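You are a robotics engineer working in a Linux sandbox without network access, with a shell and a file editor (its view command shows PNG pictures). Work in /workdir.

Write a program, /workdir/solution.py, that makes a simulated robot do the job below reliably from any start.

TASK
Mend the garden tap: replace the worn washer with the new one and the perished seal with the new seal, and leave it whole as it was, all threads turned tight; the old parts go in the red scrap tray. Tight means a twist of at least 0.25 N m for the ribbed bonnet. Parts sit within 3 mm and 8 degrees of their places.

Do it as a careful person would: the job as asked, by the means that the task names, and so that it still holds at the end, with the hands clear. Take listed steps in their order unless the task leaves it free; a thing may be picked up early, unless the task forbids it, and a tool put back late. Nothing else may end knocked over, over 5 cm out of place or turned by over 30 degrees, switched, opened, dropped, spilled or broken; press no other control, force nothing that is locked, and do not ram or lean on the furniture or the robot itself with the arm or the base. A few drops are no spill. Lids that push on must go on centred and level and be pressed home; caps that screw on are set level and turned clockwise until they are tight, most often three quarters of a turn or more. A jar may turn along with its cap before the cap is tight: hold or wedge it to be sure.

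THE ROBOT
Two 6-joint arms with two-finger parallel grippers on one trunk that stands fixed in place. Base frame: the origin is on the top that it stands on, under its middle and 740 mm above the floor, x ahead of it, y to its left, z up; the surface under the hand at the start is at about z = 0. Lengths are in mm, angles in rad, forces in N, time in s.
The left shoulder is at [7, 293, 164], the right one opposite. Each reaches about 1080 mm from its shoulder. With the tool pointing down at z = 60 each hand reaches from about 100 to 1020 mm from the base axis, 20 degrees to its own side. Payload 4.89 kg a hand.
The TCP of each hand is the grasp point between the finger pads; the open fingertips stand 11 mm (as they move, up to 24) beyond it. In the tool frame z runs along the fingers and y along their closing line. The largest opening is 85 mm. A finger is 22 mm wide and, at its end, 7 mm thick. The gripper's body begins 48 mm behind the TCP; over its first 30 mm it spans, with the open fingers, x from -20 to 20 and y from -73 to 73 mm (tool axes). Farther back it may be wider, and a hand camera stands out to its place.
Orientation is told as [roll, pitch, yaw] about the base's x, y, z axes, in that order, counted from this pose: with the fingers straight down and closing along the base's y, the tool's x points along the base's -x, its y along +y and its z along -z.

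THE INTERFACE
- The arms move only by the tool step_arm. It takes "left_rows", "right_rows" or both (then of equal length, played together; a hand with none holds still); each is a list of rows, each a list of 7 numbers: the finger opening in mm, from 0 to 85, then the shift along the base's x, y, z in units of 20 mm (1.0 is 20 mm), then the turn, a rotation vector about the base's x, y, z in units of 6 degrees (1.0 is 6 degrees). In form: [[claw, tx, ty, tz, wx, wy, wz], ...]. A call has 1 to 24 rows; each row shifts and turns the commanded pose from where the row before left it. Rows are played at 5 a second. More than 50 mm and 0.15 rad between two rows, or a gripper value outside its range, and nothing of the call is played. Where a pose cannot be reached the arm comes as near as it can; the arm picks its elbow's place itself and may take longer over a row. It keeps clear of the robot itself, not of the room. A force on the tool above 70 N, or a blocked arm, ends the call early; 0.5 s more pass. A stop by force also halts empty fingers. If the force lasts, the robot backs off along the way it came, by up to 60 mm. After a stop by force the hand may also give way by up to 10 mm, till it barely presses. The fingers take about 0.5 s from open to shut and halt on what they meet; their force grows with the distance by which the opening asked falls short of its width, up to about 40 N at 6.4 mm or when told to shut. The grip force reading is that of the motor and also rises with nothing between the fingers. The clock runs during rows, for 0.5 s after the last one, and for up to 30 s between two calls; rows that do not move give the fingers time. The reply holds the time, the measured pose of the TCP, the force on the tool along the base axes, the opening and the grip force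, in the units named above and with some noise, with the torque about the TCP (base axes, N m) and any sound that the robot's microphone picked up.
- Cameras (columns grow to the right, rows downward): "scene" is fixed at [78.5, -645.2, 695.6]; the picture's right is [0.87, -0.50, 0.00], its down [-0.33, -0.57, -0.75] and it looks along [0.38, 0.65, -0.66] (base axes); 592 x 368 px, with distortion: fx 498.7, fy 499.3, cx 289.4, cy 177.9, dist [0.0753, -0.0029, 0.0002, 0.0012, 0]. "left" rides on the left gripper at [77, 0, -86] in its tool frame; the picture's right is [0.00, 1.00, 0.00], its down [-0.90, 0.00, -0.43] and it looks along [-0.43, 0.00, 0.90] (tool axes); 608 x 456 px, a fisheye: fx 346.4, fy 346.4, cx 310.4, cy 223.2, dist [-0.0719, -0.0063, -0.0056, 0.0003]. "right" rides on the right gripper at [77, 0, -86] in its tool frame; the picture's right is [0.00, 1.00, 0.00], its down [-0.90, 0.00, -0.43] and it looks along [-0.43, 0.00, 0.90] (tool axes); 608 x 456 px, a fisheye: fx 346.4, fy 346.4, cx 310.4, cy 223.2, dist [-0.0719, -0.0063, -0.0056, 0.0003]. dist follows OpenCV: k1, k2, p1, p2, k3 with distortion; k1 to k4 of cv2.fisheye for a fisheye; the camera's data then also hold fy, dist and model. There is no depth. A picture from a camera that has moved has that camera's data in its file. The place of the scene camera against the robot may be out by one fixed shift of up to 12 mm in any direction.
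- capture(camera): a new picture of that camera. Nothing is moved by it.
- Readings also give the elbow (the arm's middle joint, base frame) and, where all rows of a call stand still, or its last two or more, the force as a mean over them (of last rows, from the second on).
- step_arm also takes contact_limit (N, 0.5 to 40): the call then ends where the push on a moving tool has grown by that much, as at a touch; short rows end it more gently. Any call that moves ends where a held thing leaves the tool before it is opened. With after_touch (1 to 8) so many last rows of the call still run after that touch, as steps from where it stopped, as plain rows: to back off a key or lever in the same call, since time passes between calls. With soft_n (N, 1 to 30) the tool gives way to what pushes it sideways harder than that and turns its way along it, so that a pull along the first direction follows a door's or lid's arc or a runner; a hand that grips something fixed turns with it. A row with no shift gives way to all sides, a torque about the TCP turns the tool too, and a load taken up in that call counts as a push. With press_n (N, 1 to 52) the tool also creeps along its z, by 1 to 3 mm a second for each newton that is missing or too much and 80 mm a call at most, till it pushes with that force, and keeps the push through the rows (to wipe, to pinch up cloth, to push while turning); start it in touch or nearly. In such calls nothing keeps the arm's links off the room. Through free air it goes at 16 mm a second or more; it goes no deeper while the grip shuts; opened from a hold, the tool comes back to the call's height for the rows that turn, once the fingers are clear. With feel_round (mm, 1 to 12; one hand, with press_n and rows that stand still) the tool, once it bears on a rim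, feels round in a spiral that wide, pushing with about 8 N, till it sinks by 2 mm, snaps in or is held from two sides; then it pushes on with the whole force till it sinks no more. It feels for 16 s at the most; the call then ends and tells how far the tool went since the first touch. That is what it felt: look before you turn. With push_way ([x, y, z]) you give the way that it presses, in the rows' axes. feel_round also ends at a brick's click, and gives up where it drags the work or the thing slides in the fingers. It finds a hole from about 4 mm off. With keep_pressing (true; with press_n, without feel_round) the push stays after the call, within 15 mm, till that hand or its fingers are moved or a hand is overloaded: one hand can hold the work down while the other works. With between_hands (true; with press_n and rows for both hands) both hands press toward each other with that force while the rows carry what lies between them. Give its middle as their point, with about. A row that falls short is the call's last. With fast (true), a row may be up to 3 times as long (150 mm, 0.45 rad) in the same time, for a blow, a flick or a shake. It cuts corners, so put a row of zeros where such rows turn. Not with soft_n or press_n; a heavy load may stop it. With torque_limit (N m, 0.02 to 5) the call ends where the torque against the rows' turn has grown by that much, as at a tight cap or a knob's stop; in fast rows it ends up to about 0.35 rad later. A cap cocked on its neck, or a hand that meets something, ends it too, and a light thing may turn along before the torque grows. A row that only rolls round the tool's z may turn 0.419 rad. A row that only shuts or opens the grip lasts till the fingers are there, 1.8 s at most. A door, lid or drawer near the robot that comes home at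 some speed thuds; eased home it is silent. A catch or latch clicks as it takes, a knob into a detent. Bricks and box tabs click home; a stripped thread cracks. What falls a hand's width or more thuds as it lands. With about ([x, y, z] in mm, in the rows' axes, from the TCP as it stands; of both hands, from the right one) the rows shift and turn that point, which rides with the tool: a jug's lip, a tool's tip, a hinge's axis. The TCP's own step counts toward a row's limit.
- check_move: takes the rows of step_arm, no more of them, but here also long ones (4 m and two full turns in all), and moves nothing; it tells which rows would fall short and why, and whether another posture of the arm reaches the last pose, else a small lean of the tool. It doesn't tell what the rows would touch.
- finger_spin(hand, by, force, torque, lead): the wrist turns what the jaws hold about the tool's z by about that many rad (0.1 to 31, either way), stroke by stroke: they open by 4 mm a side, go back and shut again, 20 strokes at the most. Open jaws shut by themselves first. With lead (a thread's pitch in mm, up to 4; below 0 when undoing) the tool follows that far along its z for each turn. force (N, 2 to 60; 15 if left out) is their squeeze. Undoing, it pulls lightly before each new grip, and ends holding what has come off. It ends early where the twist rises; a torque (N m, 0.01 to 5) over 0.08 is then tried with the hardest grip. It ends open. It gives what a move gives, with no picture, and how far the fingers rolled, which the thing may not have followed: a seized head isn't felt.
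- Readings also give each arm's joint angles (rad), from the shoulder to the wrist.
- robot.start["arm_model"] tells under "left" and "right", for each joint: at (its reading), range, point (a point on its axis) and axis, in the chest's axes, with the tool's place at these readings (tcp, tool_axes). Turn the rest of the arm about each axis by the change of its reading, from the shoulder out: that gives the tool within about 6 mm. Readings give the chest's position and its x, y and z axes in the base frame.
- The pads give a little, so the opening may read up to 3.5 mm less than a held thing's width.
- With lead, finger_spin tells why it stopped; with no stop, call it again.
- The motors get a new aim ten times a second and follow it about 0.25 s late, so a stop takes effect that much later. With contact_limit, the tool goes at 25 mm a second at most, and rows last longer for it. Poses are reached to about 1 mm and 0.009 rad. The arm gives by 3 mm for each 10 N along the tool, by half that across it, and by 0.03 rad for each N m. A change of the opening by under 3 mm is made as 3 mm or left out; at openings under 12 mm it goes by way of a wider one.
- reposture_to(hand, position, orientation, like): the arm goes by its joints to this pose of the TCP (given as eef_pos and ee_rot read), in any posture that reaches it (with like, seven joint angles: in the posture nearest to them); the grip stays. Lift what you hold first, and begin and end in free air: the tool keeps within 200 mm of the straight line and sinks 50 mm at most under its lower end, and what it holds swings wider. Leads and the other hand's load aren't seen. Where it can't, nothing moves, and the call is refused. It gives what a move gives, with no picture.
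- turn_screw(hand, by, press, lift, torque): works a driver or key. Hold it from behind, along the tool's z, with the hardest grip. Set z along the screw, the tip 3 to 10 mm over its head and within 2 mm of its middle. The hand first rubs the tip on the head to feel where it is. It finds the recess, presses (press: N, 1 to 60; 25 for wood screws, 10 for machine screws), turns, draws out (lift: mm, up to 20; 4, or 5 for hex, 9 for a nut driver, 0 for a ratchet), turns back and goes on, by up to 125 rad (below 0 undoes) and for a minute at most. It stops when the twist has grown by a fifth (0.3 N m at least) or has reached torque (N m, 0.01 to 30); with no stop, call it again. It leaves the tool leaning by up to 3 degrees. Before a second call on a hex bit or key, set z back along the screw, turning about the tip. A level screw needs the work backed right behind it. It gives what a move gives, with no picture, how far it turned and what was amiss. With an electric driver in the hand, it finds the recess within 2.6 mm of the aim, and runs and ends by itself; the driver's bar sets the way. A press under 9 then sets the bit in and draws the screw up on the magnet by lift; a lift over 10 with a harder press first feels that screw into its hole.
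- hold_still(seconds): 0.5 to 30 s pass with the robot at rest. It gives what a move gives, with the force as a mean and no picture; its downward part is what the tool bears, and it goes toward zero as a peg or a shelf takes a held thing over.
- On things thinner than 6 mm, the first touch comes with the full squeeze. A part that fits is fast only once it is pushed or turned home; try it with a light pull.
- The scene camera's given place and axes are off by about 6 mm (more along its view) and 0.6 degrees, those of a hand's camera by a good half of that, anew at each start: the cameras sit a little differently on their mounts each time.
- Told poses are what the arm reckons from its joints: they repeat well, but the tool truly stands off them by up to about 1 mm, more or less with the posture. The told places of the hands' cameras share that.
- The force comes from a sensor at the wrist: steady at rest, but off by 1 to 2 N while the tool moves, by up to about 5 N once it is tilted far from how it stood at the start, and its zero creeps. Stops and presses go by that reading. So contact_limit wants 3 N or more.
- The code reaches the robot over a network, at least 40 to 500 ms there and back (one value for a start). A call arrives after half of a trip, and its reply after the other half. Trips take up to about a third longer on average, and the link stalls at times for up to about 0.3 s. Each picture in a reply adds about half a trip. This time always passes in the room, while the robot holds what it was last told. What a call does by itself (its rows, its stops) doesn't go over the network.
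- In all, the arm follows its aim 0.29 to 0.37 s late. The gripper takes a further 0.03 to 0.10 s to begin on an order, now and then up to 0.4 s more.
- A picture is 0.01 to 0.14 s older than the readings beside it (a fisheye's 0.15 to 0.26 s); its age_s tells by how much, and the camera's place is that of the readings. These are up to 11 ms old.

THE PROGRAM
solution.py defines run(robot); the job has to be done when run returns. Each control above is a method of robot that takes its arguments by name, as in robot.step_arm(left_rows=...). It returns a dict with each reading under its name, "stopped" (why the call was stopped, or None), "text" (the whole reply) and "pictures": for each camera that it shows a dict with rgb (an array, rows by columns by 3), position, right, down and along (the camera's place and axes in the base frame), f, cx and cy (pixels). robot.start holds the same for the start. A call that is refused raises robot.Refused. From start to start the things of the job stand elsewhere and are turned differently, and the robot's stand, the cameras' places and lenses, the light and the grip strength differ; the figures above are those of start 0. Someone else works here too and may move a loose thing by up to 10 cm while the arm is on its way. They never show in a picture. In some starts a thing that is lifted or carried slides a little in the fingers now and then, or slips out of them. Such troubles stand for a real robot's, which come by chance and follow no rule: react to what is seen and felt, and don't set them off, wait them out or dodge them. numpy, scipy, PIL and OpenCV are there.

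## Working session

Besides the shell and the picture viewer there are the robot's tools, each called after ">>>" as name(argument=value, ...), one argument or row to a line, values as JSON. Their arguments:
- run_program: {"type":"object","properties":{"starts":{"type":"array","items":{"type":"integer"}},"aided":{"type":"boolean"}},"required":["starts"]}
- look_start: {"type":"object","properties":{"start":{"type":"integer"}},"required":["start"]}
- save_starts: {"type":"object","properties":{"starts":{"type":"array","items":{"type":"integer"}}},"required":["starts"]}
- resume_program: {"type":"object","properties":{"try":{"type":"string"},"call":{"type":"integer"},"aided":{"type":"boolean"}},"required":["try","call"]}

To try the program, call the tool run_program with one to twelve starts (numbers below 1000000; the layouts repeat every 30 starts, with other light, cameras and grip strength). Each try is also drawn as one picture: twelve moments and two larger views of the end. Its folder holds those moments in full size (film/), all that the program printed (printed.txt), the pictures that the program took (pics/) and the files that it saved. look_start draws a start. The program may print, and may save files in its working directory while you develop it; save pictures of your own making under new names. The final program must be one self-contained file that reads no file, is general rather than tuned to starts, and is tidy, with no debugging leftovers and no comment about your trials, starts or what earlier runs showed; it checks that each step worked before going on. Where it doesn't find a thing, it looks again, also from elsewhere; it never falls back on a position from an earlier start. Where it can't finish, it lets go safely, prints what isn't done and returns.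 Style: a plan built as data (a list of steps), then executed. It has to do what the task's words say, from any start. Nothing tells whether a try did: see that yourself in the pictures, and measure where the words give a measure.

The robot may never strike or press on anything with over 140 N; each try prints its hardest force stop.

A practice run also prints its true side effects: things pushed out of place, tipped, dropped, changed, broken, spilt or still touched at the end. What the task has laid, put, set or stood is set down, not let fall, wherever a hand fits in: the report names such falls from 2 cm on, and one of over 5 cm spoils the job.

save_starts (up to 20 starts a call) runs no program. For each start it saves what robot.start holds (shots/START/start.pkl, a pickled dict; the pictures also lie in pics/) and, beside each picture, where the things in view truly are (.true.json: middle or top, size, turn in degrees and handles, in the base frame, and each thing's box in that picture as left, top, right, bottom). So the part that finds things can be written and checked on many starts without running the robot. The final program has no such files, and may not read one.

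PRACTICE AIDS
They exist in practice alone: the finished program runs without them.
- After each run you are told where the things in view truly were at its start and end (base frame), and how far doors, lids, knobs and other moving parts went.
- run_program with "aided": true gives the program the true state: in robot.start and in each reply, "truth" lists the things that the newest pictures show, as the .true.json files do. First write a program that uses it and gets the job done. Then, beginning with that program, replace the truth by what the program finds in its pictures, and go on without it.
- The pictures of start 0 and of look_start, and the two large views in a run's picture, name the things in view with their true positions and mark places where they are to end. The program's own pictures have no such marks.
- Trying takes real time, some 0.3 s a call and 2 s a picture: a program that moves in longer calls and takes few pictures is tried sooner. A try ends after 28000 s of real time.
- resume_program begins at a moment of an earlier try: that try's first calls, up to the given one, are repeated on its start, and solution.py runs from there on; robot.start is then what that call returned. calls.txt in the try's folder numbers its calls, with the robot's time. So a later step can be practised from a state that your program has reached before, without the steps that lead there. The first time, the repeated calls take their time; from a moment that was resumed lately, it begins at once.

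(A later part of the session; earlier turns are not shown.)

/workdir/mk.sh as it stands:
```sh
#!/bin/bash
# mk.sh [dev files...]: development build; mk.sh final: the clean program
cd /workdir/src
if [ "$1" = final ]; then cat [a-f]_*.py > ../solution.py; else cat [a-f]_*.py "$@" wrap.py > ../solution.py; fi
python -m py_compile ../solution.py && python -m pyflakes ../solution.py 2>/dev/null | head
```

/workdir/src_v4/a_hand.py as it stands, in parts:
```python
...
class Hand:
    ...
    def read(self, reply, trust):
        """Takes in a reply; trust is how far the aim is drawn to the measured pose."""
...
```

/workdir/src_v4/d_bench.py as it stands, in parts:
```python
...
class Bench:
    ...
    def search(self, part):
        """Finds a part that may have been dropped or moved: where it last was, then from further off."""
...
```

>>> run_program(
  starts=[348,349,352,355,356,357,359,360,366,369,371,380],
)

```text
start 348: the program ran to its end; ended at 705 s after 320 calls; force stops 0; side effects: none; picture: runs/070_start348/film.png
truly, at the start (base frame, mm): new washer middle [108.0, -96.0, 16.0], turned -71.0 degrees; new seal middle [357.0, -189.0, 21.0], turned -102.0 degrees; brass spindle middle [268.0, 0.0, 125.0], turned -90.0 degrees; ribbed bonnet middle [268.0, 0.0, 110.0], turned -90.0 degrees; blue handwheel middle [268.0, 0.0, 152.0], turned -90.0 degrees; perished seal middle [268.0, 0.0, 90.0], turned -90.0 degrees; tap scrap top [288.0, 250.0, 4.0], turned -90.0 degrees; garden tap leaflet middle [544.0, 98.0, 133.0], turned -88.0 degrees; lid middle [678.0, 480.0, 153.0], turned -90.0 degrees; steel parts dish middle [648.0, -520.0, 21.0], turned -90.0 degrees; single bobbin block middle [357.0, -189.0, 11.0],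 turned -102.0 degrees; red scrap tray middle [288.0, 250.0, 11.0], turned -90.0 degrees; penetrating oil can middle [678.0, 480.0, 81.0], turned -90.0 degrees
truly, at the end (base frame, mm): new washer middle [268.0, 0.0, 104.0], turned 19.0 degrees; new seal middle [268.0, 0.0, 90.0], turned 64.0 degrees; ribbed bonnet middle [268.0, 0.0, 110.0], turned -63.0 degrees; blue handwheel middle [268.0, 0.0, 152.0], turned -90.0 degrees; worn washer middle [288.0, 278.0, 20.0], turned 0.0 degrees; perished seal middle [288.0, 223.0, 6.0], turned 119.0 degrees; tap scrap top [288.0, 250.0, 4.0], turned -90.0 degrees; single bobbin block middle [354.0, -183.0, 11.0], turned -103.0 degrees; garden tap leaflet middle [544.0, 98.0, 133.0], turned -88.0 degrees; red scrap tray middle [288.0, 250.0, 11.0], turned -90.0 degrees
The tap is mended.

start 349: the program ran to its end; ended at 595 s after 347 calls; force stops 0; side effects: none; picture: runs/070_start349/film.png
truly, at the start (base frame, mm): new washer middle [369.0, -114.0, 16.0], turned -168.0 degrees; new seal middle [321.0, -332.0, 21.0], turned -97.0 degrees; brass spindle middle [268.0, -150.0, 125.0], turned -90.0 degrees; ribbed bonnet middle [268.0, -150.0, 110.0], turned -90.0 degrees; blue handwheel middle [268.0, -150.0, 152.0], turned -90.0 degrees; perished seal middle [268.0, -150.0, 90.0], turned -90.0 degrees; tap scrap top [288.0, 100.0, 4.0], turned -90.0 degrees; garden tap leaflet middle [556.0, -256.0, 133.0], turned -99.0 degrees; lid middle [678.0, 330.0, 153.0], turned -90.0 degrees; single bobbin block middle [321.0, -332.0, 11.0], turned -97.0 degrees; steel parts dish middle [648.0, -670.0, 21.0], turned -90.0 degrees; penetrating oil can middle [678.0, 330.0, 81.0], turned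 -90.0 degrees
truly, at the end (base frame, mm): new washer middle [268.0, -150.0, 104.0], turned -81.0 degrees; new seal middle [268.0, -150.0, 90.0], turned 16.0 degrees; ribbed bonnet middle [268.0, -150.0, 110.0], turned 162.0 degrees; blue handwheel middle [268.0, -150.0, 152.0], turned -89.0 degrees; worn washer middle [288.0, 131.0, 20.0], turned 0.0 degrees; perished seal middle [288.0, 76.0, 6.0], turned 105.0 degrees; tap scrap top [288.0, 100.0, 4.0], turned -90.0 degrees; single bobbin block middle [314.0, -330.0, 11.0], turned -95.0 degrees; garden tap leaflet middle [556.0, -256.0, 133.0], turned -99.0 degrees; red scrap tray middle [288.0, 100.0, 11.0], turned -90.0 degrees
The tap is mended.

start 352: the program ran to its end; ended at 613 s after 301 calls; force stops 0; side effects: none; picture: runs/070_start352/film.png
truly, at the start (base frame, mm): new washer middle [170.0, -126.0, 16.0], turned -101.0 degrees; new seal middle [381.0, -221.0, 21.0], turned -103.0 degrees; ribbed bonnet middle [268.0, -150.0, 110.0], turned -90.0 degrees; blue handwheel middle [268.0, -150.0, 152.0], turned -90.0 degrees; perished seal middle [268.0, -150.0, 90.0], turned -90.0 degrees; tap scrap top [288.0, 100.0, 4.0], turned -90.0 degrees; garden tap leaflet middle [552.0, -155.0, 133.0], turned -90.0 degrees; lid middle [678.0, 330.0, 153.0], turned -90.0 degrees; single bobbin block middle [381.0, -221.0, 11.0], turned -103.0 degrees; red scrap tray middle [288.0, 100.0, 11.0], turned -90.0 degrees
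truly, at the end (base frame, mm): new washer middle [268.0, -149.0, 104.0], turned -10.0 degrees; new seal middle [268.0, -150.0, 90.0], turned -158.0 degrees; ribbed bonnet middle [268.0, -150.0, 110.0], turned -66.0 degrees; blue handwheel middle [267.0, -150.0, 152.0], turned -89.0 degrees; worn washer middle [288.0, 129.0, 20.0], turned 0.0 degrees; perished seal middle [285.0, 75.0, 6.0], turned 45.0 degrees; tap scrap top [288.0, 100.0, 4.0], turned -90.0 degrees; single bobbin block middle [382.0, -221.0, 11.0], turned -103.0 degrees; garden tap leaflet middle [552.0, -155.0, 133.0], turned -90.0 degrees; red scrap tray middle [288.0, 100.0, 11.0], turned -90.0 degrees
The tap is mended.

start 355: the program ran to its end; ended at 545 s after 309 calls; force stops 0; side effects: none; picture: runs/070_start355/film.png
truly, at the start (base frame, mm): new washer middle [178.0, -83.0, 16.0], turned 116.0 degrees; new seal middle [222.0, -191.0, 21.0], turned -123.0 degrees; brass spindle middle [268.0, -50.0, 125.0], turned -90.0 degrees; ribbed bonnet middle [268.0, -50.0, 110.0], turned -90.0 degrees; blue handwheel middle [268.0, -50.0, 152.0], turned -90.0 degrees; perished seal middle [268.0, -50.0, 90.0], turned -90.0 degrees; tap scrap top [288.0, 200.0, 4.0], turned -90.0 degrees; garden tap leaflet middle [608.0, -48.0, 133.0], turned -102.0 degrees; steel parts dish middle [648.0, -570.0, 21.0], turned -90.0 degrees
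truly, at the end (base frame, mm): new washer middle [268.0, -50.0, 104.0], turned -154.0 degrees; new seal middle [268.0, -49.0, 90.0], turned 150.0 degrees; ribbed bonnet middle [268.0, -50.0, 110.0], turned -56.0 degrees; blue handwheel middle [268.0, -51.0, 152.0], turned -90.0 degrees; worn washer middle [288.0, 229.0, 20.0], turned 0.0 degrees; perished seal middle [289.0, 173.0, 6.0], turned 120.0 degrees; tap scrap top [288.0, 200.0, 4.0], turned -90.0 degrees; single bobbin block middle [226.0, -192.0, 11.0], turned -123.0 degrees; red scrap tray middle [288.0, 200.0, 11.0], turned -90.0 degrees; garden tap leaflet middle [608.0, -48.0, 133.0], turned -102.0 degrees
The tap is mended.

start 356: the program ran to its end; ended at 530 s after 327 calls; force stops 0; side effects: none; picture: runs/070_start356/film.png
truly, at the start (base frame, mm): new washer middle [318.0, 2.0, 16.0], turned -125.0 degrees; new seal middle [357.0, -163.0, 21.0], turned -65.0 degrees; brass spindle middle [218.0, -100.0, 125.0], turned -90.0 degrees; ribbed bonnet middle [218.0, -100.0, 110.0], turned -90.0 degrees; blue handwheel middle [218.0, -100.0, 152.0], turned -90.0 degrees; perished seal middle [218.0, -100.0, 90.0], turned -90.0 degrees; tap scrap top [238.0, 150.0, 4.0], turned -90.0 degrees; garden tap leaflet middle [548.0, -19.0, 133.0], turned -97.0 degrees; steel parts dish middle [598.0, -620.0, 21.0], turned -90.0 degrees; lid middle [628.0, 380.0, 153.0], turned -90.0 degrees
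truly, at the end (base frame, mm): new washer middle [217.0, -100.0, 104.0], turned -34.0 degrees; new seal middle [218.0, -99.0, 90.0], turned 34.0 degrees; brass spindle middle [217.0, -100.0, 125.0], turned -92.0 degrees; ribbed bonnet middle [218.0, -100.0, 110.0], turned -65.0 degrees; blue handwheel middle [217.0, -100.0, 152.0], turned -90.0 degrees; worn washer middle [238.0, 178.0, 20.0], turned -1.0 degrees; perished seal middle [239.0, 124.0, 6.0], turned 120.0 degrees; tap scrap top [239.0, 150.0, 4.0], turned -90.0 degrees; single bobbin block middle [355.0, -163.0, 11.0], turned -66.0 degrees; red scrap tray middle [239.0, 150.0, 11.0], turned -90.0 degrees; garden tap leaflet middle [548.0, -19.0, 133.0], turned -97.0 degrees
unscrew the bonnet: the bonnet slipped out of the fingers
The tap is mended.

start 357: the program ran to its end; ended at 729 s after 465 calls; force stops 0; side effects: none; picture: runs/070_start357/film.png
truly, at the start (base frame, mm): new washer middle [356.0, -76.0, 16.0], turned -112.0 degrees; new seal middle [309.0, -214.0, 21.0], turned -123.0 degrees; brass spindle middle [268.0, -50.0, 125.0], turned -90.0 degrees; ribbed bonnet middle [268.0, -50.0, 110.0], turned -90.0 degrees; blue handwheel middle [268.0, -50.0, 152.0], turned -90.0 degrees; perished seal middle [268.0, -50.0, 90.0], turned -90.0 degrees; tap scrap top [288.0, 200.0, 4.0], turned -90.0 degrees; lid middle [678.0, 430.0, 153.0], turned -90.0 degrees; garden tap leaflet middle [574.0, 1.0, 133.0], turned -85.0 degrees; penetrating oil can middle [678.0, 430.0, 81.0], turned -90.0 degrees
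truly, at the end (base frame, mm): new washer middle [268.0, -49.0, 104.0], turned -33.0 degrees; new seal middle [268.0, -50.0, 90.0], turned 156.0 degrees; brass spindle middle [268.0, -49.0, 125.0], turned -153.0 degrees; ribbed bonnet middle [268.0, -50.0, 110.0], turned 144.0 degrees; blue handwheel middle [268.0, -49.0, 152.0], turned -92.0 degrees; worn washer middle [288.0, 228.0, 20.0], turned 0.0 degrees; perished seal middle [288.0, 176.0, 6.0], turned 121.0 degrees; tap scrap top [288.0, 199.0, 4.0], turned -90.0 degrees; single bobbin block middle [314.0, -215.0, 11.0], turned -122.0 degrees; garden tap leaflet middle [574.0, 1.0, 133.0], turned -85.0 degrees; red scrap tray middle [288.0, 199.0, 11.0], turned -90.0 degrees
unscrew the bonnet: the bonnet slipped out of the fingers
lift out the spindle: the spindle slipped out of the fingers
The tap is mended.

start 359: the program ran to its end; ended at 617 s after 313 calls; force stops 0; side effects: none; picture: runs/070_start359/film.png
truly, at the start (base frame, mm): new washer middle [397.0, -203.0, 16.0], turned 33.0 degrees; new seal middle [238.0, -329.0, 21.0], turned -128.0 degrees; brass spindle middle [218.0, -150.0, 125.0], turned -90.0 degrees; ribbed bonnet middle [218.0, -150.0, 110.0], turned -90.0 degrees; blue handwheel middle [218.0, -150.0, 152.0], turned -90.0 degrees; perished seal middle [218.0, -150.0, 90.0], turned -90.0 degrees; tap scrap top [311.0, -141.0, 4.0], turned 85.0 degrees; garden tap leaflet middle [578.0, -84.0, 133.0], turned -82.0 degrees
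truly, at the end (base frame, mm): new washer middle [218.0, -150.0, 104.0], turned 121.0 degrees; new seal middle [218.0, -149.0, 90.0], turned 116.0 degrees; ribbed bonnet middle [218.0, -150.0, 110.0], turned -85.0 degrees; blue handwheel middle [217.0, -150.0, 152.0], turned -90.0 degrees; worn washer middle [314.0, -111.0, 20.0], turned -30.0 degrees; perished seal middle [309.0, -166.0, 6.0], turned 45.0 degrees; tap scrap top [311.0, -141.0, 4.0], turned 85.0 degrees; red scrap tray middle [311.0, -141.0, 11.0], turned 85.0 degrees; single bobbin block middle [237.0, -329.0, 11.0], turned -128.0 degrees; garden tap leaflet middle [578.0, -84.0, 133.0], turned -82.0 degrees
The tap is mended.

start 360: the program ran to its end; ended at 495 s after 300 calls; force stops 0; side effects: none; picture: runs/070_start360/film.png
truly, at the start (base frame, mm): new washer middle [427.0, -39.0, 16.0], turned 81.0 degrees; new seal middle [307.0, -209.0, 21.0], turned -127.0 degrees; brass spindle middle [268.0, -50.0, 125.0], turned -90.0 degrees; ribbed bonnet middle [268.0, -50.0, 110.0], turned -90.0 degrees; blue handwheel middle [268.0, -50.0, 152.0], turned -90.0 degrees; perished seal middle [268.0, -50.0, 90.0], turned -90.0 degrees; tap scrap top [288.0, 200.0, 4.0], turned -90.0 degrees; garden tap leaflet middle [560.0, -97.0, 133.0], turned -92.0 degrees; single bobbin block middle [307.0, -209.0, 11.0], turned -127.0 degrees; steel parts dish middle [648.0, -570.0, 21.0], turned -90.0 degrees
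truly, at the end (base frame, mm): new washer middle [268.0, -50.0, 104.0], turned 111.0 degrees; new seal middle [268.0, -49.0, 90.0], turned 152.0 degrees; ribbed bonnet middle [268.0, -50.0, 110.0], turned -56.0 degrees; blue handwheel middle [268.0, -51.0, 152.0], turned -90.0 degrees; worn washer middle [287.0, 229.0, 20.0], turned 0.0 degrees; perished seal middle [287.0, 174.0, 6.0], turned 46.0 degrees; tap scrap top [288.0, 200.0, 4.0], turned -90.0 degrees; single bobbin block middle [312.0, -211.0, 11.0], turned -127.0 degrees; garden tap leaflet middle [560.0, -97.0, 133.0], turned -92.0 degrees; red scrap tray middle [288.0, 200.0, 11.0], turned -90.0 degrees
The tap is mended.

start 366: the program ran to its end; ended at 571 s after 334 calls; force stops 0; side effects: none; picture: runs/070_start366/film.png
truly, at the start (base frame, mm): new washer middle [254.0, -135.0, 16.0], turned -52.0 degrees; new seal middle [241.0, -202.0, 21.0], turned -71.0 degrees; ribbed bonnet middle [218.0, 0.0, 110.0], turned -90.0 degrees; blue handwheel middle [218.0, 0.0, 152.0], turned -90.0 degrees; perished seal middle [218.0, 0.0, 90.0], turned -90.0 degrees; tap scrap top [238.0, 250.0, 4.0], turned -90.0 degrees; garden tap leaflet middle [427.0, 109.0, 133.0], turned -93.0 degrees; lid middle [628.0, 480.0, 153.0], turned -90.0 degrees; penetrating oil can middle [628.0, 480.0, 81.0], turned -90.0 degrees
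truly, at the end (base frame, mm): new washer middle [218.0, 0.0, 104.0], turned 36.0 degrees; new seal middle [218.0, 0.0, 90.0], turned 72.0 degrees; ribbed bonnet middle [218.0, 0.0, 110.0], turned -58.0 degrees; blue handwheel middle [218.0, -1.0, 152.0], turned -89.0 degrees; worn washer middle [238.0, 280.0, 20.0], turned -30.0 degrees; perished seal middle [239.0, 224.0, 6.0], turned 120.0 degrees; tap scrap top [238.0, 250.0, 4.0], turned -90.0 degrees; garden tap leaflet middle [427.0, 109.0, 133.0], turned -93.0 degrees; single bobbin block middle [237.0, -197.0, 11.0], turned -71.0 degrees; red scrap tray middle [238.0, 250.0, 11.0], turned -90.0 degrees
The tap is mended.

start 369: the program ran to its end; ended at 558 s after 328 calls; force stops 0; side effects: none; picture: runs/070_start369/film.png
truly, at the start (base frame, mm): new washer middle [235.0, -279.0, 16.0], turned -43.0 degrees; new seal middle [168.0, -187.0, 21.0], turned -60.0 degrees; ribbed bonnet middle [168.0, -50.0, 110.0], turned -90.0 degrees; blue handwheel middle [168.0, -50.0, 152.0], turned -90.0 degrees; perished seal middle [168.0, -50.0, 90.0], turned -90.0 degrees; tap scrap top [188.0, 200.0, 4.0], turned -90.0 degrees; garden tap leaflet middle [386.0, -188.0, 133.0], turned -93.0 degrees
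truly, at the end (base frame, mm): new washer middle [168.0, -50.0, 104.0], turned -73.0 degrees; new seal middle [168.0, -50.0, 90.0], turned 161.0 degrees; ribbed bonnet middle [168.0, -50.0, 110.0], turned -40.0 degrees; blue handwheel middle [168.0, -50.0, 152.0], turned -89.0 degrees; worn washer middle [190.0, 228.0, 20.0], turned -75.0 degrees; perished seal middle [188.0, 175.0, 6.0], turned 135.0 degrees; tap scrap top [188.0, 200.0, 4.0], turned -90.0 degrees; single bobbin block middle [169.0, -186.0, 11.0], turned -60.0 degrees; garden tap leaflet middle [386.0, -188.0, 133.0], turned -93.0 degrees; red scrap tray middle [188.0, 200.0, 11.0], turned -90.0 degrees
The tap is mended.

start 371: the program ran to its end; ended at 833 s after 488 calls; force stops 0; side effects: none; picture: runs/070_start371/film.png
truly, at the start (base frame, mm): new washer middle [53.0, -80.0, 16.0], turned -63.0 degrees; new seal middle [382.0, -150.0, 21.0], turned -93.0 degrees; ribbed bonnet middle [218.0, -50.0, 110.0], turned -90.0 degrees; blue handwheel middle [218.0, -50.0, 152.0], turned -90.0 degrees; perished seal middle [218.0, -50.0, 90.0], turned -90.0 degrees; tap scrap top [238.0, 200.0, 4.0], turned -90.0 degrees; garden tap leaflet middle [579.0, -71.0, 133.0], turned -96.0 degrees; lid middle [628.0, 430.0, 153.0], turned -90.0 degrees
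truly, at the end (base frame, mm): new washer middle [218.0, -50.0, 104.0], turned -142.0 degrees; new seal middle [218.0, -50.0, 90.0], turned -166.0 degrees; ribbed bonnet middle [218.0, -50.0, 110.0], turned -123.0 degrees; blue handwheel middle [217.0, -50.0, 152.0], turned 58.0 degrees; worn washer middle [237.0, 228.0, 20.0], turned 0.0 degrees; perished seal middle [239.0, 173.0, 6.0], turned 120.0 degrees; tap scrap top [238.0, 200.0, 4.0], turned -90.0 degrees; single bobbin block middle [386.0, -151.0, 11.0], turned -93.0 degrees; red scrap tray middle [238.0, 200.0, 11.0], turned -90.0 degrees; garden tap leaflet middle [580.0, -71.0, 133.0], turned -96.0 degrees
press the handwheel on: the handwheel slipped out of the fingers
press the handwheel on: the handwheel slipped out of the fingers
The tap is mended.

start 380: the program ran to its end; ended at 776 s after 359 calls; force stops 0; side effects: none; picture: runs/070_start380/film.png
truly, at the start (base frame, mm): new washer middle [369.0, -137.0, 16.0], turned 108.0 degrees; new seal middle [223.0, -263.0, 21.0], turned -81.0 degrees; ribbed bonnet middle [268.0, -50.0, 110.0], turned -90.0 degrees; blue handwheel middle [268.0, -50.0, 152.0], turned -90.0 degrees; perished seal middle [268.0, -50.0, 90.0], turned -90.0 degrees; tap scrap top [288.0, 200.0, 4.0], turned -90.0 degrees; garden tap leaflet middle [615.0, -89.0, 133.0], turned -84.0 degrees; red scrap tray middle [288.0, 200.0, 11.0], turned -90.0 degrees; lid middle [678.0, 430.0, 153.0], turned -90.0 degrees
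truly, at the end (base frame, mm): new washer middle [268.0, -50.0, 104.0], turned -161.0 degrees; new seal middle [268.0, -49.0, 90.0], turned 145.0 degrees; ribbed bonnet middle [268.0, -50.0, 110.0], turned -49.0 degrees; blue handwheel middle [268.0, -50.0, 152.0], turned -90.0 degrees; worn washer middle [289.0, 228.0, 20.0], turned -30.0 degrees; perished seal middle [288.0, 175.0, 6.0], turned 120.0 degrees; tap scrap top [288.0, 200.0, 4.0], turned -90.0 degrees; single bobbin block middle [224.0, -263.0, 11.0], turned -80.0 degrees; red scrap tray middle [288.0, 200.0, 11.0], turned -90.0 degrees; garden tap leaflet middle [615.0, -89.0, 133.0], turned -84.0 degrees
The tap is mended.
```

View /workdir/runs/070_start371/film.png

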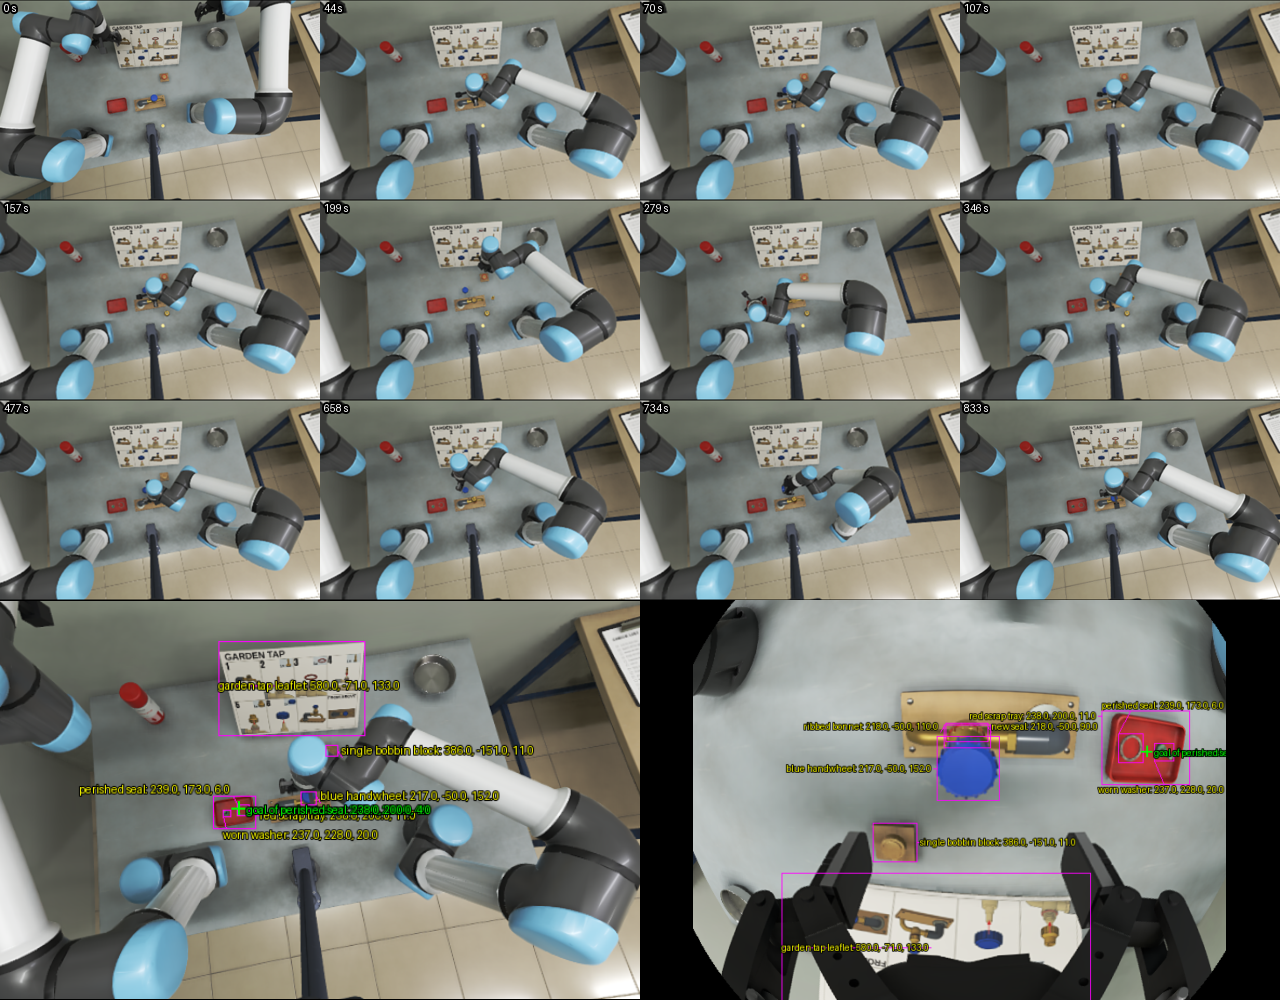

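```bash
cd /workdir; ls runs/070_start371 runs/070_start371/film | tr '\n' ' '; tail -5 runs/070_start371/calls.txt | cut -c1-200; python - <<'EOF'
import re,glob
for f in sorted(glob.glob('/workdir/runs/06[69]*/log.txt')):
    t=open(f).read(); a=t.rindex('> screw_on_bonnet'); b=t.index('> press_on_handwheel')
    L=[l for l in t[a:b].split('\n') if ' Tz ' in l]
    tz=[float(re.search(r'Tz ([-\d.]+)',l).group(1)) for l in L]
    F=[max(abs(float(v)) for v in re.search(r' F \[(.*?)\]',l).group(1).split(',')) for l in t.split('\n') if ' F [' in l]
    print(f.split('/')[-2], 'last twists',tz[-5:-2], 'max F',max(F), 'snap' in t[b:])
EOF
```

```text
runs/070_start371: calls.txt film film.png pics printed.txt solution.py  runs/070_start371/film: 00_0s.png 01_44s.png 02_70s.png 03_107s.png 04_157s.png 05_199s.png 06_279s.png 07_346s.png 08_477s.png 09_658s.png 10_734s.png 11_833s.png 484 826.9 s step_arm
485 828.3 s step_arm
486 830.0 s step_arm
487 831.0 s step_arm
488 833.2 s step_arm
066_start300 last twists [0.02, 0.47, 0.78] max F 16.1 True
066_start303 last twists [0.05, 0.51, 0.44] max F 15.0 True
066_start305 last twists [0.22, 0.43, 0.53] max F 15.9 True
066_start308 last twists [0.02, 0.68, 0.76] max F 20.6 True
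066_start309 last twists [-0.08, 0.62, 0.71] max F 22.2 True
066_start311 last twists [0.05, 0.49, 0.65] max F 20.8 True
066_start314 last twists [0.3, 0.59, 0.71] max F 16.6 True
066_start317 last twists [0.29, 0.63, 0.74] max F 27.7 True
066_start320 last twists [0.2, 0.67, 0.57] max F 28.9 True
066_start324 last twists [-0.19, 0.53, 0.71] max F 21.7 True
066_start328 last twists [0.05, 0.67, 0.56] max F 18.8 True
066_start329 last twists [-0.01, 0.5, 0.49] max F 19.9 True
069_start331 last twists [0.23, 0.47, 0.6] max F 24.8 True
069_start332 last twists [0.12, 0.74, 0.68] max F 17.0 True
069_start334 last twists [0.12, 0.68, 0.58] max F 15.4 True
069_start336 last twists [-0.31, 0.49, 0.8] max F 23.8 True
069_start337 last twists [0.03, 0.53, 0.46] max F 27.5 True
069_start340 last twists [0.42, 0.69, 0.57] max F 25.8 True
069_start342 last twists [0.3, 0.73, 0.61] max F 25.6 True
069_start343 last twists [-0.06, 0.56, 0.67] max F 23.0 True
069_start345 last twists [0.38, 0.54, 0.7] max F 14.8 True
069_start346 last twists [0.38, 0.71, 0.75] max F 18.8 True
069_start351 last twists [0.04, 0.46, 0.61] max F 15.6 True
069_start353 last twists [0.37, 0.64, 0.62] max F 20.0 True
```

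```bash
cd /workdir; ./mk.sh x2.py
```

```text
(no output)
```

>>> run_program(
  starts=[390,393,396,398,399,401,404,407,410,414,418,419],
  aided=true,
)

```text
start 390: the program ran to its end; ended at 1057 s after 614 calls; force stops 0; side effects: none; picture: runs/071_start390/film.png
truly, at the start (base frame, mm): new washer middle [427.0, -39.0, 16.0], turned 81.0 degrees; new seal middle [307.0, -209.0, 21.0], turned -127.0 degrees; ribbed bonnet middle [268.0, -50.0, 110.0], turned -90.0 degrees; blue handwheel middle [268.0, -50.0, 152.0], turned -90.0 degrees; perished seal middle [268.0, -50.0, 90.0], turned -90.0 degrees; tap scrap top [288.0, 200.0, 4.0], turned -90.0 degrees; garden tap leaflet middle [560.0, -97.0, 133.0], turned -92.0 degrees; lid middle [678.0, 430.0, 153.0], turned -90.0 degrees; penetrating oil can middle [678.0, 430.0, 81.0], turned -90.0 degrees; red scrap tray middle [288.0, 200.0, 11.0], turned -90.0 degrees
truly, at the end (base frame, mm): new washer middle [268.0, -50.0, 104.0], turned 114.0 degrees; new seal middle [268.0, -49.0, 90.0], turned 152.0 degrees; ribbed bonnet middle [268.0, -50.0, 110.0], turned 127.0 degrees; blue handwheel middle [268.0, -51.0, 152.0], turned -90.0 degrees; worn washer middle [288.0, 229.0, 20.0], turned 0.0 degrees; perished seal middle [250.0, 261.0, 17.0], turned 68.0 degrees; tap scrap top [288.0, 200.0, 4.0], turned -90.0 degrees; single bobbin block middle [311.0, -210.0, 11.0], turned -126.0 degrees; garden tap leaflet middle [560.0, -97.0, 133.0], turned -92.0 degrees; red scrap tray middle [288.0, 200.0, 11.0], turned -90.0 degrees
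unscrew the bonnet: the bonnet slipped out of the fingers
put the perished seal in the scrap tray: the old seal slipped out of the fingers
put the perished seal in the scrap tray: the old seal is not to be seen
put the spindle back: the spindle slipped out of the fingers
The tap is mended.

start 393: the program ran to its end; ended at 1034 s after 612 calls; force stops 1, the hardest at 70 N; side effects: none; picture: runs/071_start393/film.png
truly, at the start (base frame, mm): new washer middle [141.0, -212.0, 16.0], turned 104.0 degrees; new seal middle [321.0, -153.0, 21.0], turned -57.0 degrees; ribbed bonnet middle [218.0, -100.0, 110.0], turned -90.0 degrees; blue handwheel middle [218.0, -100.0, 152.0], turned -90.0 degrees; perished seal middle [218.0, -100.0, 90.0], turned -90.0 degrees; tap scrap top [238.0, 150.0, 4.0], turned -90.0 degrees; garden tap leaflet middle [513.0, -85.0, 133.0], turned -94.0 degrees; steel parts dish middle [598.0, -620.0, 21.0], turned -90.0 degrees; lid middle [628.0, 380.0, 153.0], turned -90.0 degrees; single bobbin block middle [321.0, -153.0, 11.0], turned -57.0 degrees
truly, at the end (base frame, mm): new washer middle [218.0, -100.0, 104.0], turned 97.0 degrees; new seal middle [218.0, -100.0, 90.0], turned -159.0 degrees; ribbed bonnet middle [218.0, -100.0, 110.0], turned -55.0 degrees; blue handwheel middle [217.0, -100.0, 152.0], turned -90.0 degrees; worn washer middle [238.0, 179.0, 20.0], turned 60.0 degrees; perished seal middle [232.0, 121.0, 6.0], turned 43.0 degrees; tap scrap top [238.0, 150.0, 4.0], turned -90.0 degrees; single bobbin block middle [321.0, -154.0, 11.0], turned -56.0 degrees; garden tap leaflet middle [513.0, -85.0, 133.0], turned -94.0 degrees; red scrap tray middle [238.0, 150.0,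 11.0], turned -90.0 degrees
put the worn washer in the scrap tray: the worn washer slipped out of the fingers
put the perished seal in the scrap tray: the old seal slipped out of the fingers
put in the new washer: the new washer slipped out of the fingers
The tap is mended.

start 396: the program ran to its end; ended at 835 s after 531 calls; force stops 0; side effects: none; picture: runs/071_start396/film.png
truly, at the start (base frame, mm): new washer middle [254.0, -135.0, 16.0], turned -52.0 degrees; new seal middle [240.0, -202.0, 21.0], turned -71.0 degrees; ribbed bonnet middle [218.0, 0.0, 110.0], turned -90.0 degrees; blue handwheel middle [218.0, 0.0, 152.0], turned -90.0 degrees; perished seal middle [218.0, 0.0, 90.0], turned -90.0 degrees; tap scrap top [238.0, 250.0, 4.0], turned -90.0 degrees; garden tap leaflet middle [427.0, 108.0, 133.0], turned -93.0 degrees; lid middle [628.0, 480.0, 153.0], turned -90.0 degrees; penetrating oil can middle [628.0, 480.0, 81.0], turned -90.0 degrees
truly, at the end (base frame, mm): new washer middle [218.0, 0.0, 104.0], turned 144.0 degrees; new seal middle [218.0, 0.0, 90.0], turned 159.0 degrees; ribbed bonnet middle [218.0, 0.0, 110.0], turned -100.0 degrees; blue handwheel middle [218.0, 1.0, 152.0], turned -90.0 degrees; worn washer middle [239.0, 277.0, 20.0], turned -90.0 degrees; perished seal middle [239.0, 224.0, 6.0], turned 121.0 degrees; tap scrap top [238.0, 250.0, 4.0], turned -90.0 degrees; garden tap leaflet middle [427.0, 108.0, 133.0], turned -93.0 degrees; single bobbin block middle [239.0, -203.0, 11.0], turned -73.0 degrees; red scrap tray middle [238.0, 250.0, 11.0], turned -90.0 degrees
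put the worn washer in the scrap tray: the worn washer slipped out of the fingers
hang the new seal on the neck: the new seal slipped out of the fingers
put in the new washer: the new washer slipped out of the fingers
put in the new washer: the new washer does not go into its place
The tap is mended.

start 398: the program ran to its end; ended at 819 s after 491 calls; force stops 0; side effects: none; picture: runs/071_start398/film.png
truly, at the start (base frame, mm): new washer middle [48.0, -92.0, 16.0], turned -116.0 degrees; new seal middle [286.0, -181.0, 21.0], turned -78.0 degrees; brass spindle middle [268.0, 0.0, 125.0], turned -90.0 degrees; ribbed bonnet middle [268.0, 0.0, 110.0], turned -90.0 degrees; blue handwheel middle [268.0, 0.0, 152.0], turned -90.0 degrees; perished seal middle [268.0, 0.0, 90.0], turned -90.0 degrees; tap scrap top [288.0, 250.0, 4.0], turned -90.0 degrees; garden tap leaflet middle [534.0, -80.0, 133.0], turned -103.0 degrees; lid middle [678.0, 480.0, 153.0], turned -90.0 degrees; penetrating oil can middle [678.0, 480.0, 81.0], turned -90.0 degrees; red scrap tray middle [288.0, 250.0, 11.0], turned -90.0 degrees; single bobbin block middle [286.0, -181.0, 11.0], turned -78.0 degrees
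truly, at the end (base frame, mm): new washer middle [268.0, 0.0, 104.0], turned 69.0 degrees; new seal middle [268.0, 0.0, 90.0], turned 171.0 degrees; brass spindle middle [268.0, 0.0, 125.0], turned -163.0 degrees; ribbed bonnet middle [268.0, 0.0, 110.0], turned -61.0 degrees; blue handwheel middle [268.0, 0.0, 152.0], turned -89.0 degrees; worn washer middle [287.0, 280.0, 20.0], turned 1.0 degrees; perished seal middle [284.0, 226.0, 6.0], turned 22.0 degrees; tap scrap top [288.0, 250.0, 4.0], turned -90.0 degrees; single bobbin block middle [290.0, -178.0, 11.0], turned -78.0 degrees; garden tap leaflet middle [534.0, -80.0, 133.0], turned -103.0 degrees; red scrap tray middle [288.0, 250.0, 11.0], turned -90.0 degrees
put the perished seal in the scrap tray: the old seal slipped out of the fingers
put in the new washer: the new washer slipped out of the fingers
put the spindle back: the spindle slipped out of the fingers
The tap is mended.

start 399: the program ran to its end; ended at 1560 s after 854 calls; force stops 0; side effects: tap seal worn is still touched; tap seal worn was dropped, not set down; picture: runs/071_start399/film.png
truly, at the start (base frame, mm): new washer middle [235.0, -279.0, 16.0], turned -43.0 degrees; new seal middle [168.0, -187.0, 21.0], turned -60.0 degrees; ribbed bonnet middle [168.0, -50.0, 110.0], turned -90.0 degrees; blue handwheel middle [168.0, -50.0, 152.0], turned -90.0 degrees; perished seal middle [168.0, -50.0, 90.0], turned -90.0 degrees; tap scrap top [188.0, 200.0, 4.0], turned -90.0 degrees; garden tap leaflet middle [386.0, -188.0, 133.0], turned -93.0 degrees; steel parts dish middle [548.0, -570.0, 21.0], turned -90.0 degrees; lid middle [578.0, 430.0, 153.0], turned -90.0 degrees
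truly, at the end (base frame, mm): new washer middle [235.0, -279.0, 16.0], turned -43.0 degrees; new seal middle [163.0, -185.0, 21.0], turned -59.0 degrees; brass spindle middle [351.0, 149.0, 8.0], turned -131.0 degrees; ribbed bonnet middle [187.0, 306.0, 20.0], turned -178.0 degrees; blue handwheel middle [288.0, 280.0, 11.0], turned 0.0 degrees; worn washer middle [189.0, 228.0, 20.0], turned -165.0 degrees; perished seal middle [43.0, 39.0, 18.0], turned -76.0 degrees; tap scrap top [188.0, 200.0, 4.0], turned -90.0 degrees; garden tap leaflet middle [386.0, -188.0, 133.0], turned -93.0 degrees
unscrew the bonnet: the bonnet slipped out of the fingers
lift out the spindle: the spindle slipped out of the fingers
take out the worn washer and ease the new seal up on its bobbin: the worn washer slipped out of the fingers
put the worn washer in the scrap tray: the arm did not get there
put the perished seal in the scrap tray: the arm did not get there
put the perished seal in the scrap tray: the old seal slipped out of the fingers
put the perished seal in the scrap tray: the old seal is not to be seen
put the perished seal in the scrap tray: the old seal is not to be seen
put the perished seal in the scrap tray: the old seal is not to be seen
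put the perished seal in the scrap tray: the old seal is not to be seen
Not done: put the perished seal in the scrap tray; hang the new seal on the neck; put in the new washer; lay the new seal on its seat; put the spindle back; screw the bonnet on tight; press the handwheel on; take the hand clear

start 401: the program ran to its end; ended at 1043 s after 698 calls; force stops 0; side effects: tap seal worn was dropped, not set down; picture: runs/071_start401/film.png
truly, at the start (base frame, mm): new washer middle [53.0, -80.0, 16.0], turned -63.0 degrees; new seal middle [381.0, -150.0, 21.0], turned -93.0 degrees; brass spindle middle [218.0, -50.0, 125.0], turned -90.0 degrees; ribbed bonnet middle [218.0, -50.0, 110.0], turned -90.0 degrees; blue handwheel middle [218.0, -50.0, 152.0], turned -90.0 degrees; perished seal middle [218.0, -50.0, 90.0], turned -90.0 degrees; tap scrap top [238.0, 200.0, 4.0], turned -90.0 degrees; lid middle [628.0, 430.0, 153.0], turned -90.0 degrees; garden tap leaflet middle [579.0, -71.0, 133.0], turned -96.0 degrees; single bobbin block middle [381.0, -150.0, 11.0], turned -93.0 degrees; penetrating oil can middle [628.0, 430.0, 81.0], turned -90.0 degrees
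truly, at the end (base frame, mm): new washer middle [53.0, -80.0, 16.0], turned -63.0 degrees; new seal middle [377.0, -150.0, 21.0], turned -94.0 degrees; brass spindle middle [215.0, -176.0, 30.0], turned 0.0 degrees; ribbed bonnet middle [127.0, -124.0, 19.0], turned 43.0 degrees; blue handwheel middle [312.0, -3.0, 11.0], turned -60.0 degrees; worn washer middle [238.0, 229.0, 20.0], turned 0.0 degrees; perished seal middle [127.0, 332.0, 18.0], turned -75.0 degrees; tap scrap top [238.0, 200.0, 4.0], turned -90.0 degrees; garden tap leaflet middle [579.0, -71.0, 133.0], turned -96.0 degrees; single bobbin block middle [381.0, -151.0, 11.0], turned -93.0 degrees
unscrew the bonnet: the bonnet slipped out of the fingers
put the perished seal in the scrap tray: the old seal slipped out of the fingers
put the perished seal in the scrap tray: the old seal is not to be seen
put the perished seal in the scrap tray: the old seal is not to be seen
put the perished seal in the scrap tray: the old seal is not to be seen
put the perished seal in the scrap tray: the old seal is not to be seen
put the perished seal in the scrap tray: the old seal is not to be seen
Not done: put the perished seal in the scrap tray; hang the new seal on the neck; put in the new washer; lay the new seal on its seat; put the spindle back; screw the bonnet on tight; press the handwheel on; take the hand clear

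start 404: the program ran to its end; ended at 715 s after 382 calls; force stops 0; side effects: none; picture: runs/071_start404/film.png
truly, at the start (base frame, mm): new washer middle [472.0, -76.0, 16.0], turned 128.0 degrees; new seal middle [305.0, -138.0, 21.0], turned -90.0 degrees; ribbed bonnet middle [268.0, 0.0, 110.0], turned -90.0 degrees; blue handwheel middle [268.0, 0.0, 152.0], turned -90.0 degrees; perished seal middle [268.0, 0.0, 90.0], turned -90.0 degrees; tap scrap top [288.0, 250.0, 4.0], turned -90.0 degrees; garden tap leaflet middle [611.0, -72.0, 133.0], turned -87.0 degrees; single bobbin block middle [305.0, -138.0, 11.0], turned -90.0 degrees
truly, at the end (base frame, mm): new washer middle [268.0, 0.0, 104.0], turned 85.0 degrees; new seal middle [268.0, 0.0, 90.0], turned -171.0 degrees; ribbed bonnet middle [268.0, 0.0, 110.0], turned -65.0 degrees; blue handwheel middle [268.0, 0.0, 152.0], turned -90.0 degrees; worn washer middle [289.0, 277.0, 20.0], turned -1.0 degrees; perished seal middle [292.0, 223.0, 6.0], turned -136.0 degrees; tap scrap top [288.0, 250.0, 4.0], turned -90.0 degrees; single bobbin block middle [310.0, -139.0, 11.0], turned -90.0 degrees; red scrap tray middle [288.0, 250.0, 11.0], turned -90.0 degrees; garden tap leaflet middle [611.0, -72.0, 133.0], turned -87.0 degrees
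unscrew the bonnet: the bonnet slipped out of the fingers
lift out the spindle: the spindle slipped out of the fingers
put the perished seal in the scrap tray: the old seal slipped out of the fingers
The tap is mended.

start 407: the program ran to its end; ended at 992 s after 627 calls; force stops 0; side effects: none; picture: runs/071_start407/film.png
truly, at the start (base frame, mm): new washer middle [94.0, -210.0, 16.0], turned -29.0 degrees; new seal middle [220.0, -211.0, 21.0], turned -91.0 degrees; ribbed bonnet middle [218.0, -50.0, 110.0], turned -90.0 degrees; blue handwheel middle [218.0, -50.0, 152.0], turned -90.0 degrees; perished seal middle [218.0, -50.0, 90.0], turned -90.0 degrees; tap scrap top [238.0, 200.0, 4.0], turned -90.0 degrees; garden tap leaflet middle [502.0, -177.0, 133.0], turned -96.0 degrees
truly, at the end (base frame, mm): new washer middle [94.0, -210.0, 16.0], turned -29.0 degrees; new seal middle [306.0, 92.0, 2.0], turned -3.0 degrees; brass spindle middle [311.0, 15.0, 30.0], turned 1.0 degrees; ribbed bonnet middle [290.0, -154.0, 19.0], turned 19.0 degrees; blue handwheel middle [319.0, -72.0, 11.0], turned 30.0 degrees; worn washer middle [238.0, 229.0, 20.0], turned 1.0 degrees; perished seal middle [238.0, 173.0, 6.0], turned 119.0 degrees; tap scrap top [238.0, 200.0, 4.0], turned -90.0 degrees; single bobbin block middle [213.0, -210.0, 11.0], turned -90.0 degrees; red scrap tray middle [238.0, 200.0, 11.0], turned -90.0 degrees; garden tap leaflet middle [502.0, -177.0, 133.0], turned -96.0 degrees
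unscrew the bonnet: the bonnet slipped out of the fingers
hang the new seal on the neck: the new seal slipped out of the fingers
hang the new seal on the neck: the new seal is not to be seen
hang the new seal on the neck: the new seal is not to be seen
hang the new seal on the neck: the new seal is not to be seen
hang the new seal on the neck: the new seal is not to be seen
hang the new seal on the neck: the new seal slipped out of the fingers
Not done: hang the new seal on the neck; put in the new washer; lay the new seal on its seat; put the spindle back; screw the bonnet on tight; press the handwheel on; take the hand clear

start 410: the program ran to its end; ended at 739 s after 456 calls; force stops 0; side effects: none; picture: runs/071_start410/film.png
truly, at the start (base frame, mm): new washer middle [369.0, -137.0, 16.0], turned 108.0 degrees; new seal middle [223.0, -263.0, 21.0], turned -81.0 degrees; ribbed bonnet middle [268.0, -50.0, 110.0], turned -90.0 degrees; blue handwheel middle [268.0, -50.0, 152.0], turned -90.0 degrees; perished seal middle [268.0, -50.0, 90.0], turned -90.0 degrees; tap scrap top [288.0, 200.0, 4.0], turned -90.0 degrees; garden tap leaflet middle [615.0, -90.0, 133.0], turned -84.0 degrees; red scrap tray middle [288.0, 200.0, 11.0], turned -90.0 degrees; lid middle [678.0, 430.0, 153.0], turned -90.0 degrees
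truly, at the end (base frame, mm): new washer middle [268.0, -51.0, 104.0], turned 126.0 degrees; new seal middle [268.0, -50.0, 90.0], turned -31.0 degrees; ribbed bonnet middle [268.0, -50.0, 110.0], turned -54.0 degrees; blue handwheel middle [267.0, -51.0, 152.0], turned -90.0 degrees; worn washer middle [289.0, 228.0, 20.0], turned -43.0 degrees; perished seal middle [287.0, 172.0, 6.0], turned 101.0 degrees; tap scrap top [288.0, 200.0, 4.0], turned -90.0 degrees; single bobbin block middle [223.0, -263.0, 11.0], turned -80.0 degrees; red scrap tray middle [288.0, 200.0, 11.0], turned -90.0 degrees; garden tap leaflet middle [615.0, -90.0, 133.0], turned -84.0 degrees
take out the worn washer and ease the new seal up on its bobbin: the worn washer slipped out of the fingers
take out the worn washer and ease the new seal up on its bobbin: the worn washer is not to be seen
hang the new seal on the neck: the new seal slipped out of the fingers
put in the new washer: the new washer slipped out of the fingers
The tap is mended.

start 414: the program ran to its end; ended at 733 s after 394 calls; force stops 0; side effects: none; picture: runs/071_start414/film.png
truly, at the start (base frame, mm): new washer middle [216.0, -247.0, 16.0], turned -41.0 degrees; new seal middle [285.0, -242.0, 21.0], turned -94.0 degrees; brass spindle middle [218.0, -100.0, 125.0], turned -90.0 degrees; ribbed bonnet middle [218.0, -100.0, 110.0], turned -90.0 degrees; blue handwheel middle [218.0, -100.0, 152.0], turned -90.0 degrees; perished seal middle [218.0, -100.0, 90.0], turned -90.0 degrees; tap scrap top [238.0, 150.0, 4.0], turned -90.0 degrees; garden tap leaflet middle [493.0, 18.0, 133.0], turned -98.0 degrees
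truly, at the end (base frame, mm): new washer middle [218.0, -100.0, 104.0], turned -100.0 degrees; new seal middle [218.0, -100.0, 90.0], turned -126.0 degrees; brass spindle middle [218.0, -100.0, 125.0], turned -89.0 degrees; ribbed bonnet middle [218.0, -100.0, 110.0], turned -143.0 degrees; blue handwheel middle [218.0, -100.0, 152.0], turned -90.0 degrees; worn washer middle [237.0, 180.0, 20.0], turned 0.0 degrees; perished seal middle [230.0, 124.0, 6.0], turned 91.0 degrees; tap scrap top [238.0, 150.0, 4.0], turned -90.0 degrees; single bobbin block middle [283.0, -241.0, 11.0], turned -94.0 degrees; garden tap leaflet middle [493.0, 18.0, 133.0], turned -98.0 degrees; red scrap tray middle [238.0, 150.0, 11.0], turned -90.0 degrees
unscrew the bonnet: the bonnet slipped out of the fingers
put the perished seal in the scrap tray: the old seal slipped out of the fingers
hang the new seal on the neck: the new seal slipped out of the fingers
The tap is mended.

start 418: the program ran to its end; ended at 1081 s after 664 calls; force stops 0; side effects: none; picture: runs/071_start418/film.png
truly, at the start (base frame, mm): new washer middle [184.0, -303.0, 16.0], turned -76.0 degrees; new seal middle [442.0, -105.0, 21.0], turned -52.0 degrees; brass spindle middle [268.0, -50.0, 125.0], turned -90.0 degrees; ribbed bonnet middle [268.0, -50.0, 110.0], turned -90.0 degrees; blue handwheel middle [268.0, -50.0, 152.0], turned -90.0 degrees; perished seal middle [268.0, -50.0, 90.0], turned -90.0 degrees; tap scrap top [288.0, 200.0, 4.0], turned -90.0 degrees; garden tap leaflet middle [619.0, -91.0, 133.0], turned -91.0 degrees; single bobbin block middle [442.0, -105.0, 11.0], turned -52.0 degrees; red scrap tray middle [288.0, 200.0, 11.0], turned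 -90.0 degrees; steel parts dish middle [648.0, -570.0, 21.0], turned -90.0 degrees
truly, at the end (base frame, mm): new washer middle [268.0, -49.0, 104.0], turned -166.0 degrees; new seal middle [268.0, -49.0, 90.0], turned 3.0 degrees; ribbed bonnet middle [268.0, -50.0, 110.0], turned -57.0 degrees; blue handwheel middle [268.0, -49.0, 152.0], turned -89.0 degrees; worn washer middle [288.0, 232.0, 20.0], turned 30.0 degrees; perished seal middle [288.0, 175.0, 6.0], turned 105.0 degrees; tap scrap top [288.0, 200.0, 4.0], turned -90.0 degrees; single bobbin block middle [440.0, -105.0, 11.0], turned -52.0 degrees; red scrap tray middle [288.0, 200.0, 11.0], turned -90.0 degrees; garden tap leaflet middle [619.0, -91.0, 133.0], turned -91.0 degrees
put the worn washer in the scrap tray: the worn washer slipped out of the fingers
put the worn washer in the scrap tray: the bonnet slipped out of the fingers
put in the new washer: the new washer slipped out of the fingers
put in the new washer: no pose for the new washer is in reach
The tap is mended.

start 419: the program ran to its end; ended at 1932 s after 1075 calls; force stops 0; side effects: none; picture: runs/071_start419/film.png
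truly, at the start (base frame, mm): new washer middle [397.0, -203.0, 16.0], turned 33.0 degrees; new seal middle [238.0, -329.0, 21.0], turned -128.0 degrees; ribbed bonnet middle [218.0, -150.0, 110.0], turned -90.0 degrees; blue handwheel middle [218.0, -150.0, 152.0], turned -90.0 degrees; perished seal middle [218.0, -150.0, 90.0], turned -90.0 degrees; tap scrap top [311.0, -141.0, 4.0], turned 85.0 degrees; garden tap leaflet middle [578.0, -84.0, 133.0], turned -82.0 degrees; steel parts dish middle [598.0, -670.0, 21.0], turned -90.0 degrees; red scrap tray middle [311.0, -141.0, 11.0], turned 85.0 degrees
truly, at the end (base frame, mm): new washer middle [218.0, -150.0, 104.0], turned 121.0 degrees; new seal middle [218.0, -149.0, 90.0], turned 116.0 degrees; brass spindle middle [323.0, -95.0, 12.0], turned -86.0 degrees; ribbed bonnet middle [331.0, -264.0, 19.0], turned 139.0 degrees; blue handwheel middle [123.0, -104.0, 11.0], turned 0.0 degrees; worn washer middle [316.0, -114.0, 20.0], turned 12.0 degrees; perished seal middle [310.0, -170.0, 6.0], turned 46.0 degrees; tap scrap top [310.0, -147.0, 4.0], turned 84.0 degrees; red scrap tray middle [310.0, -147.0, 11.0], turned 84.0 degrees; garden tap leaflet middle [578.0, -84.0, 133.0], turned -82.0 degrees; single bobbin block middle [240.0, -329.0, 11.0], turned -126.0 degrees
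put the worn washer in the scrap tray: the worn washer slipped out of the fingers
hang the new seal on the neck: the new seal slipped out of the fingers
put the spindle back: the spindle slipped out of the fingers
put the spindle back: the spindle could not be picked up
put the spindle back: the spindle could not be picked up
put the spindle back: the spindle could not be picked up
put the spindle back: the spindle could not be picked up
put the spindle back: the spindle could not be picked up
Not done: put the spindle back; screw the bonnet on tight; press the handwheel on; take the hand clear
```

```bash
cd /workdir; cp final_v4.py solution.py
```

```text
(no output)
```

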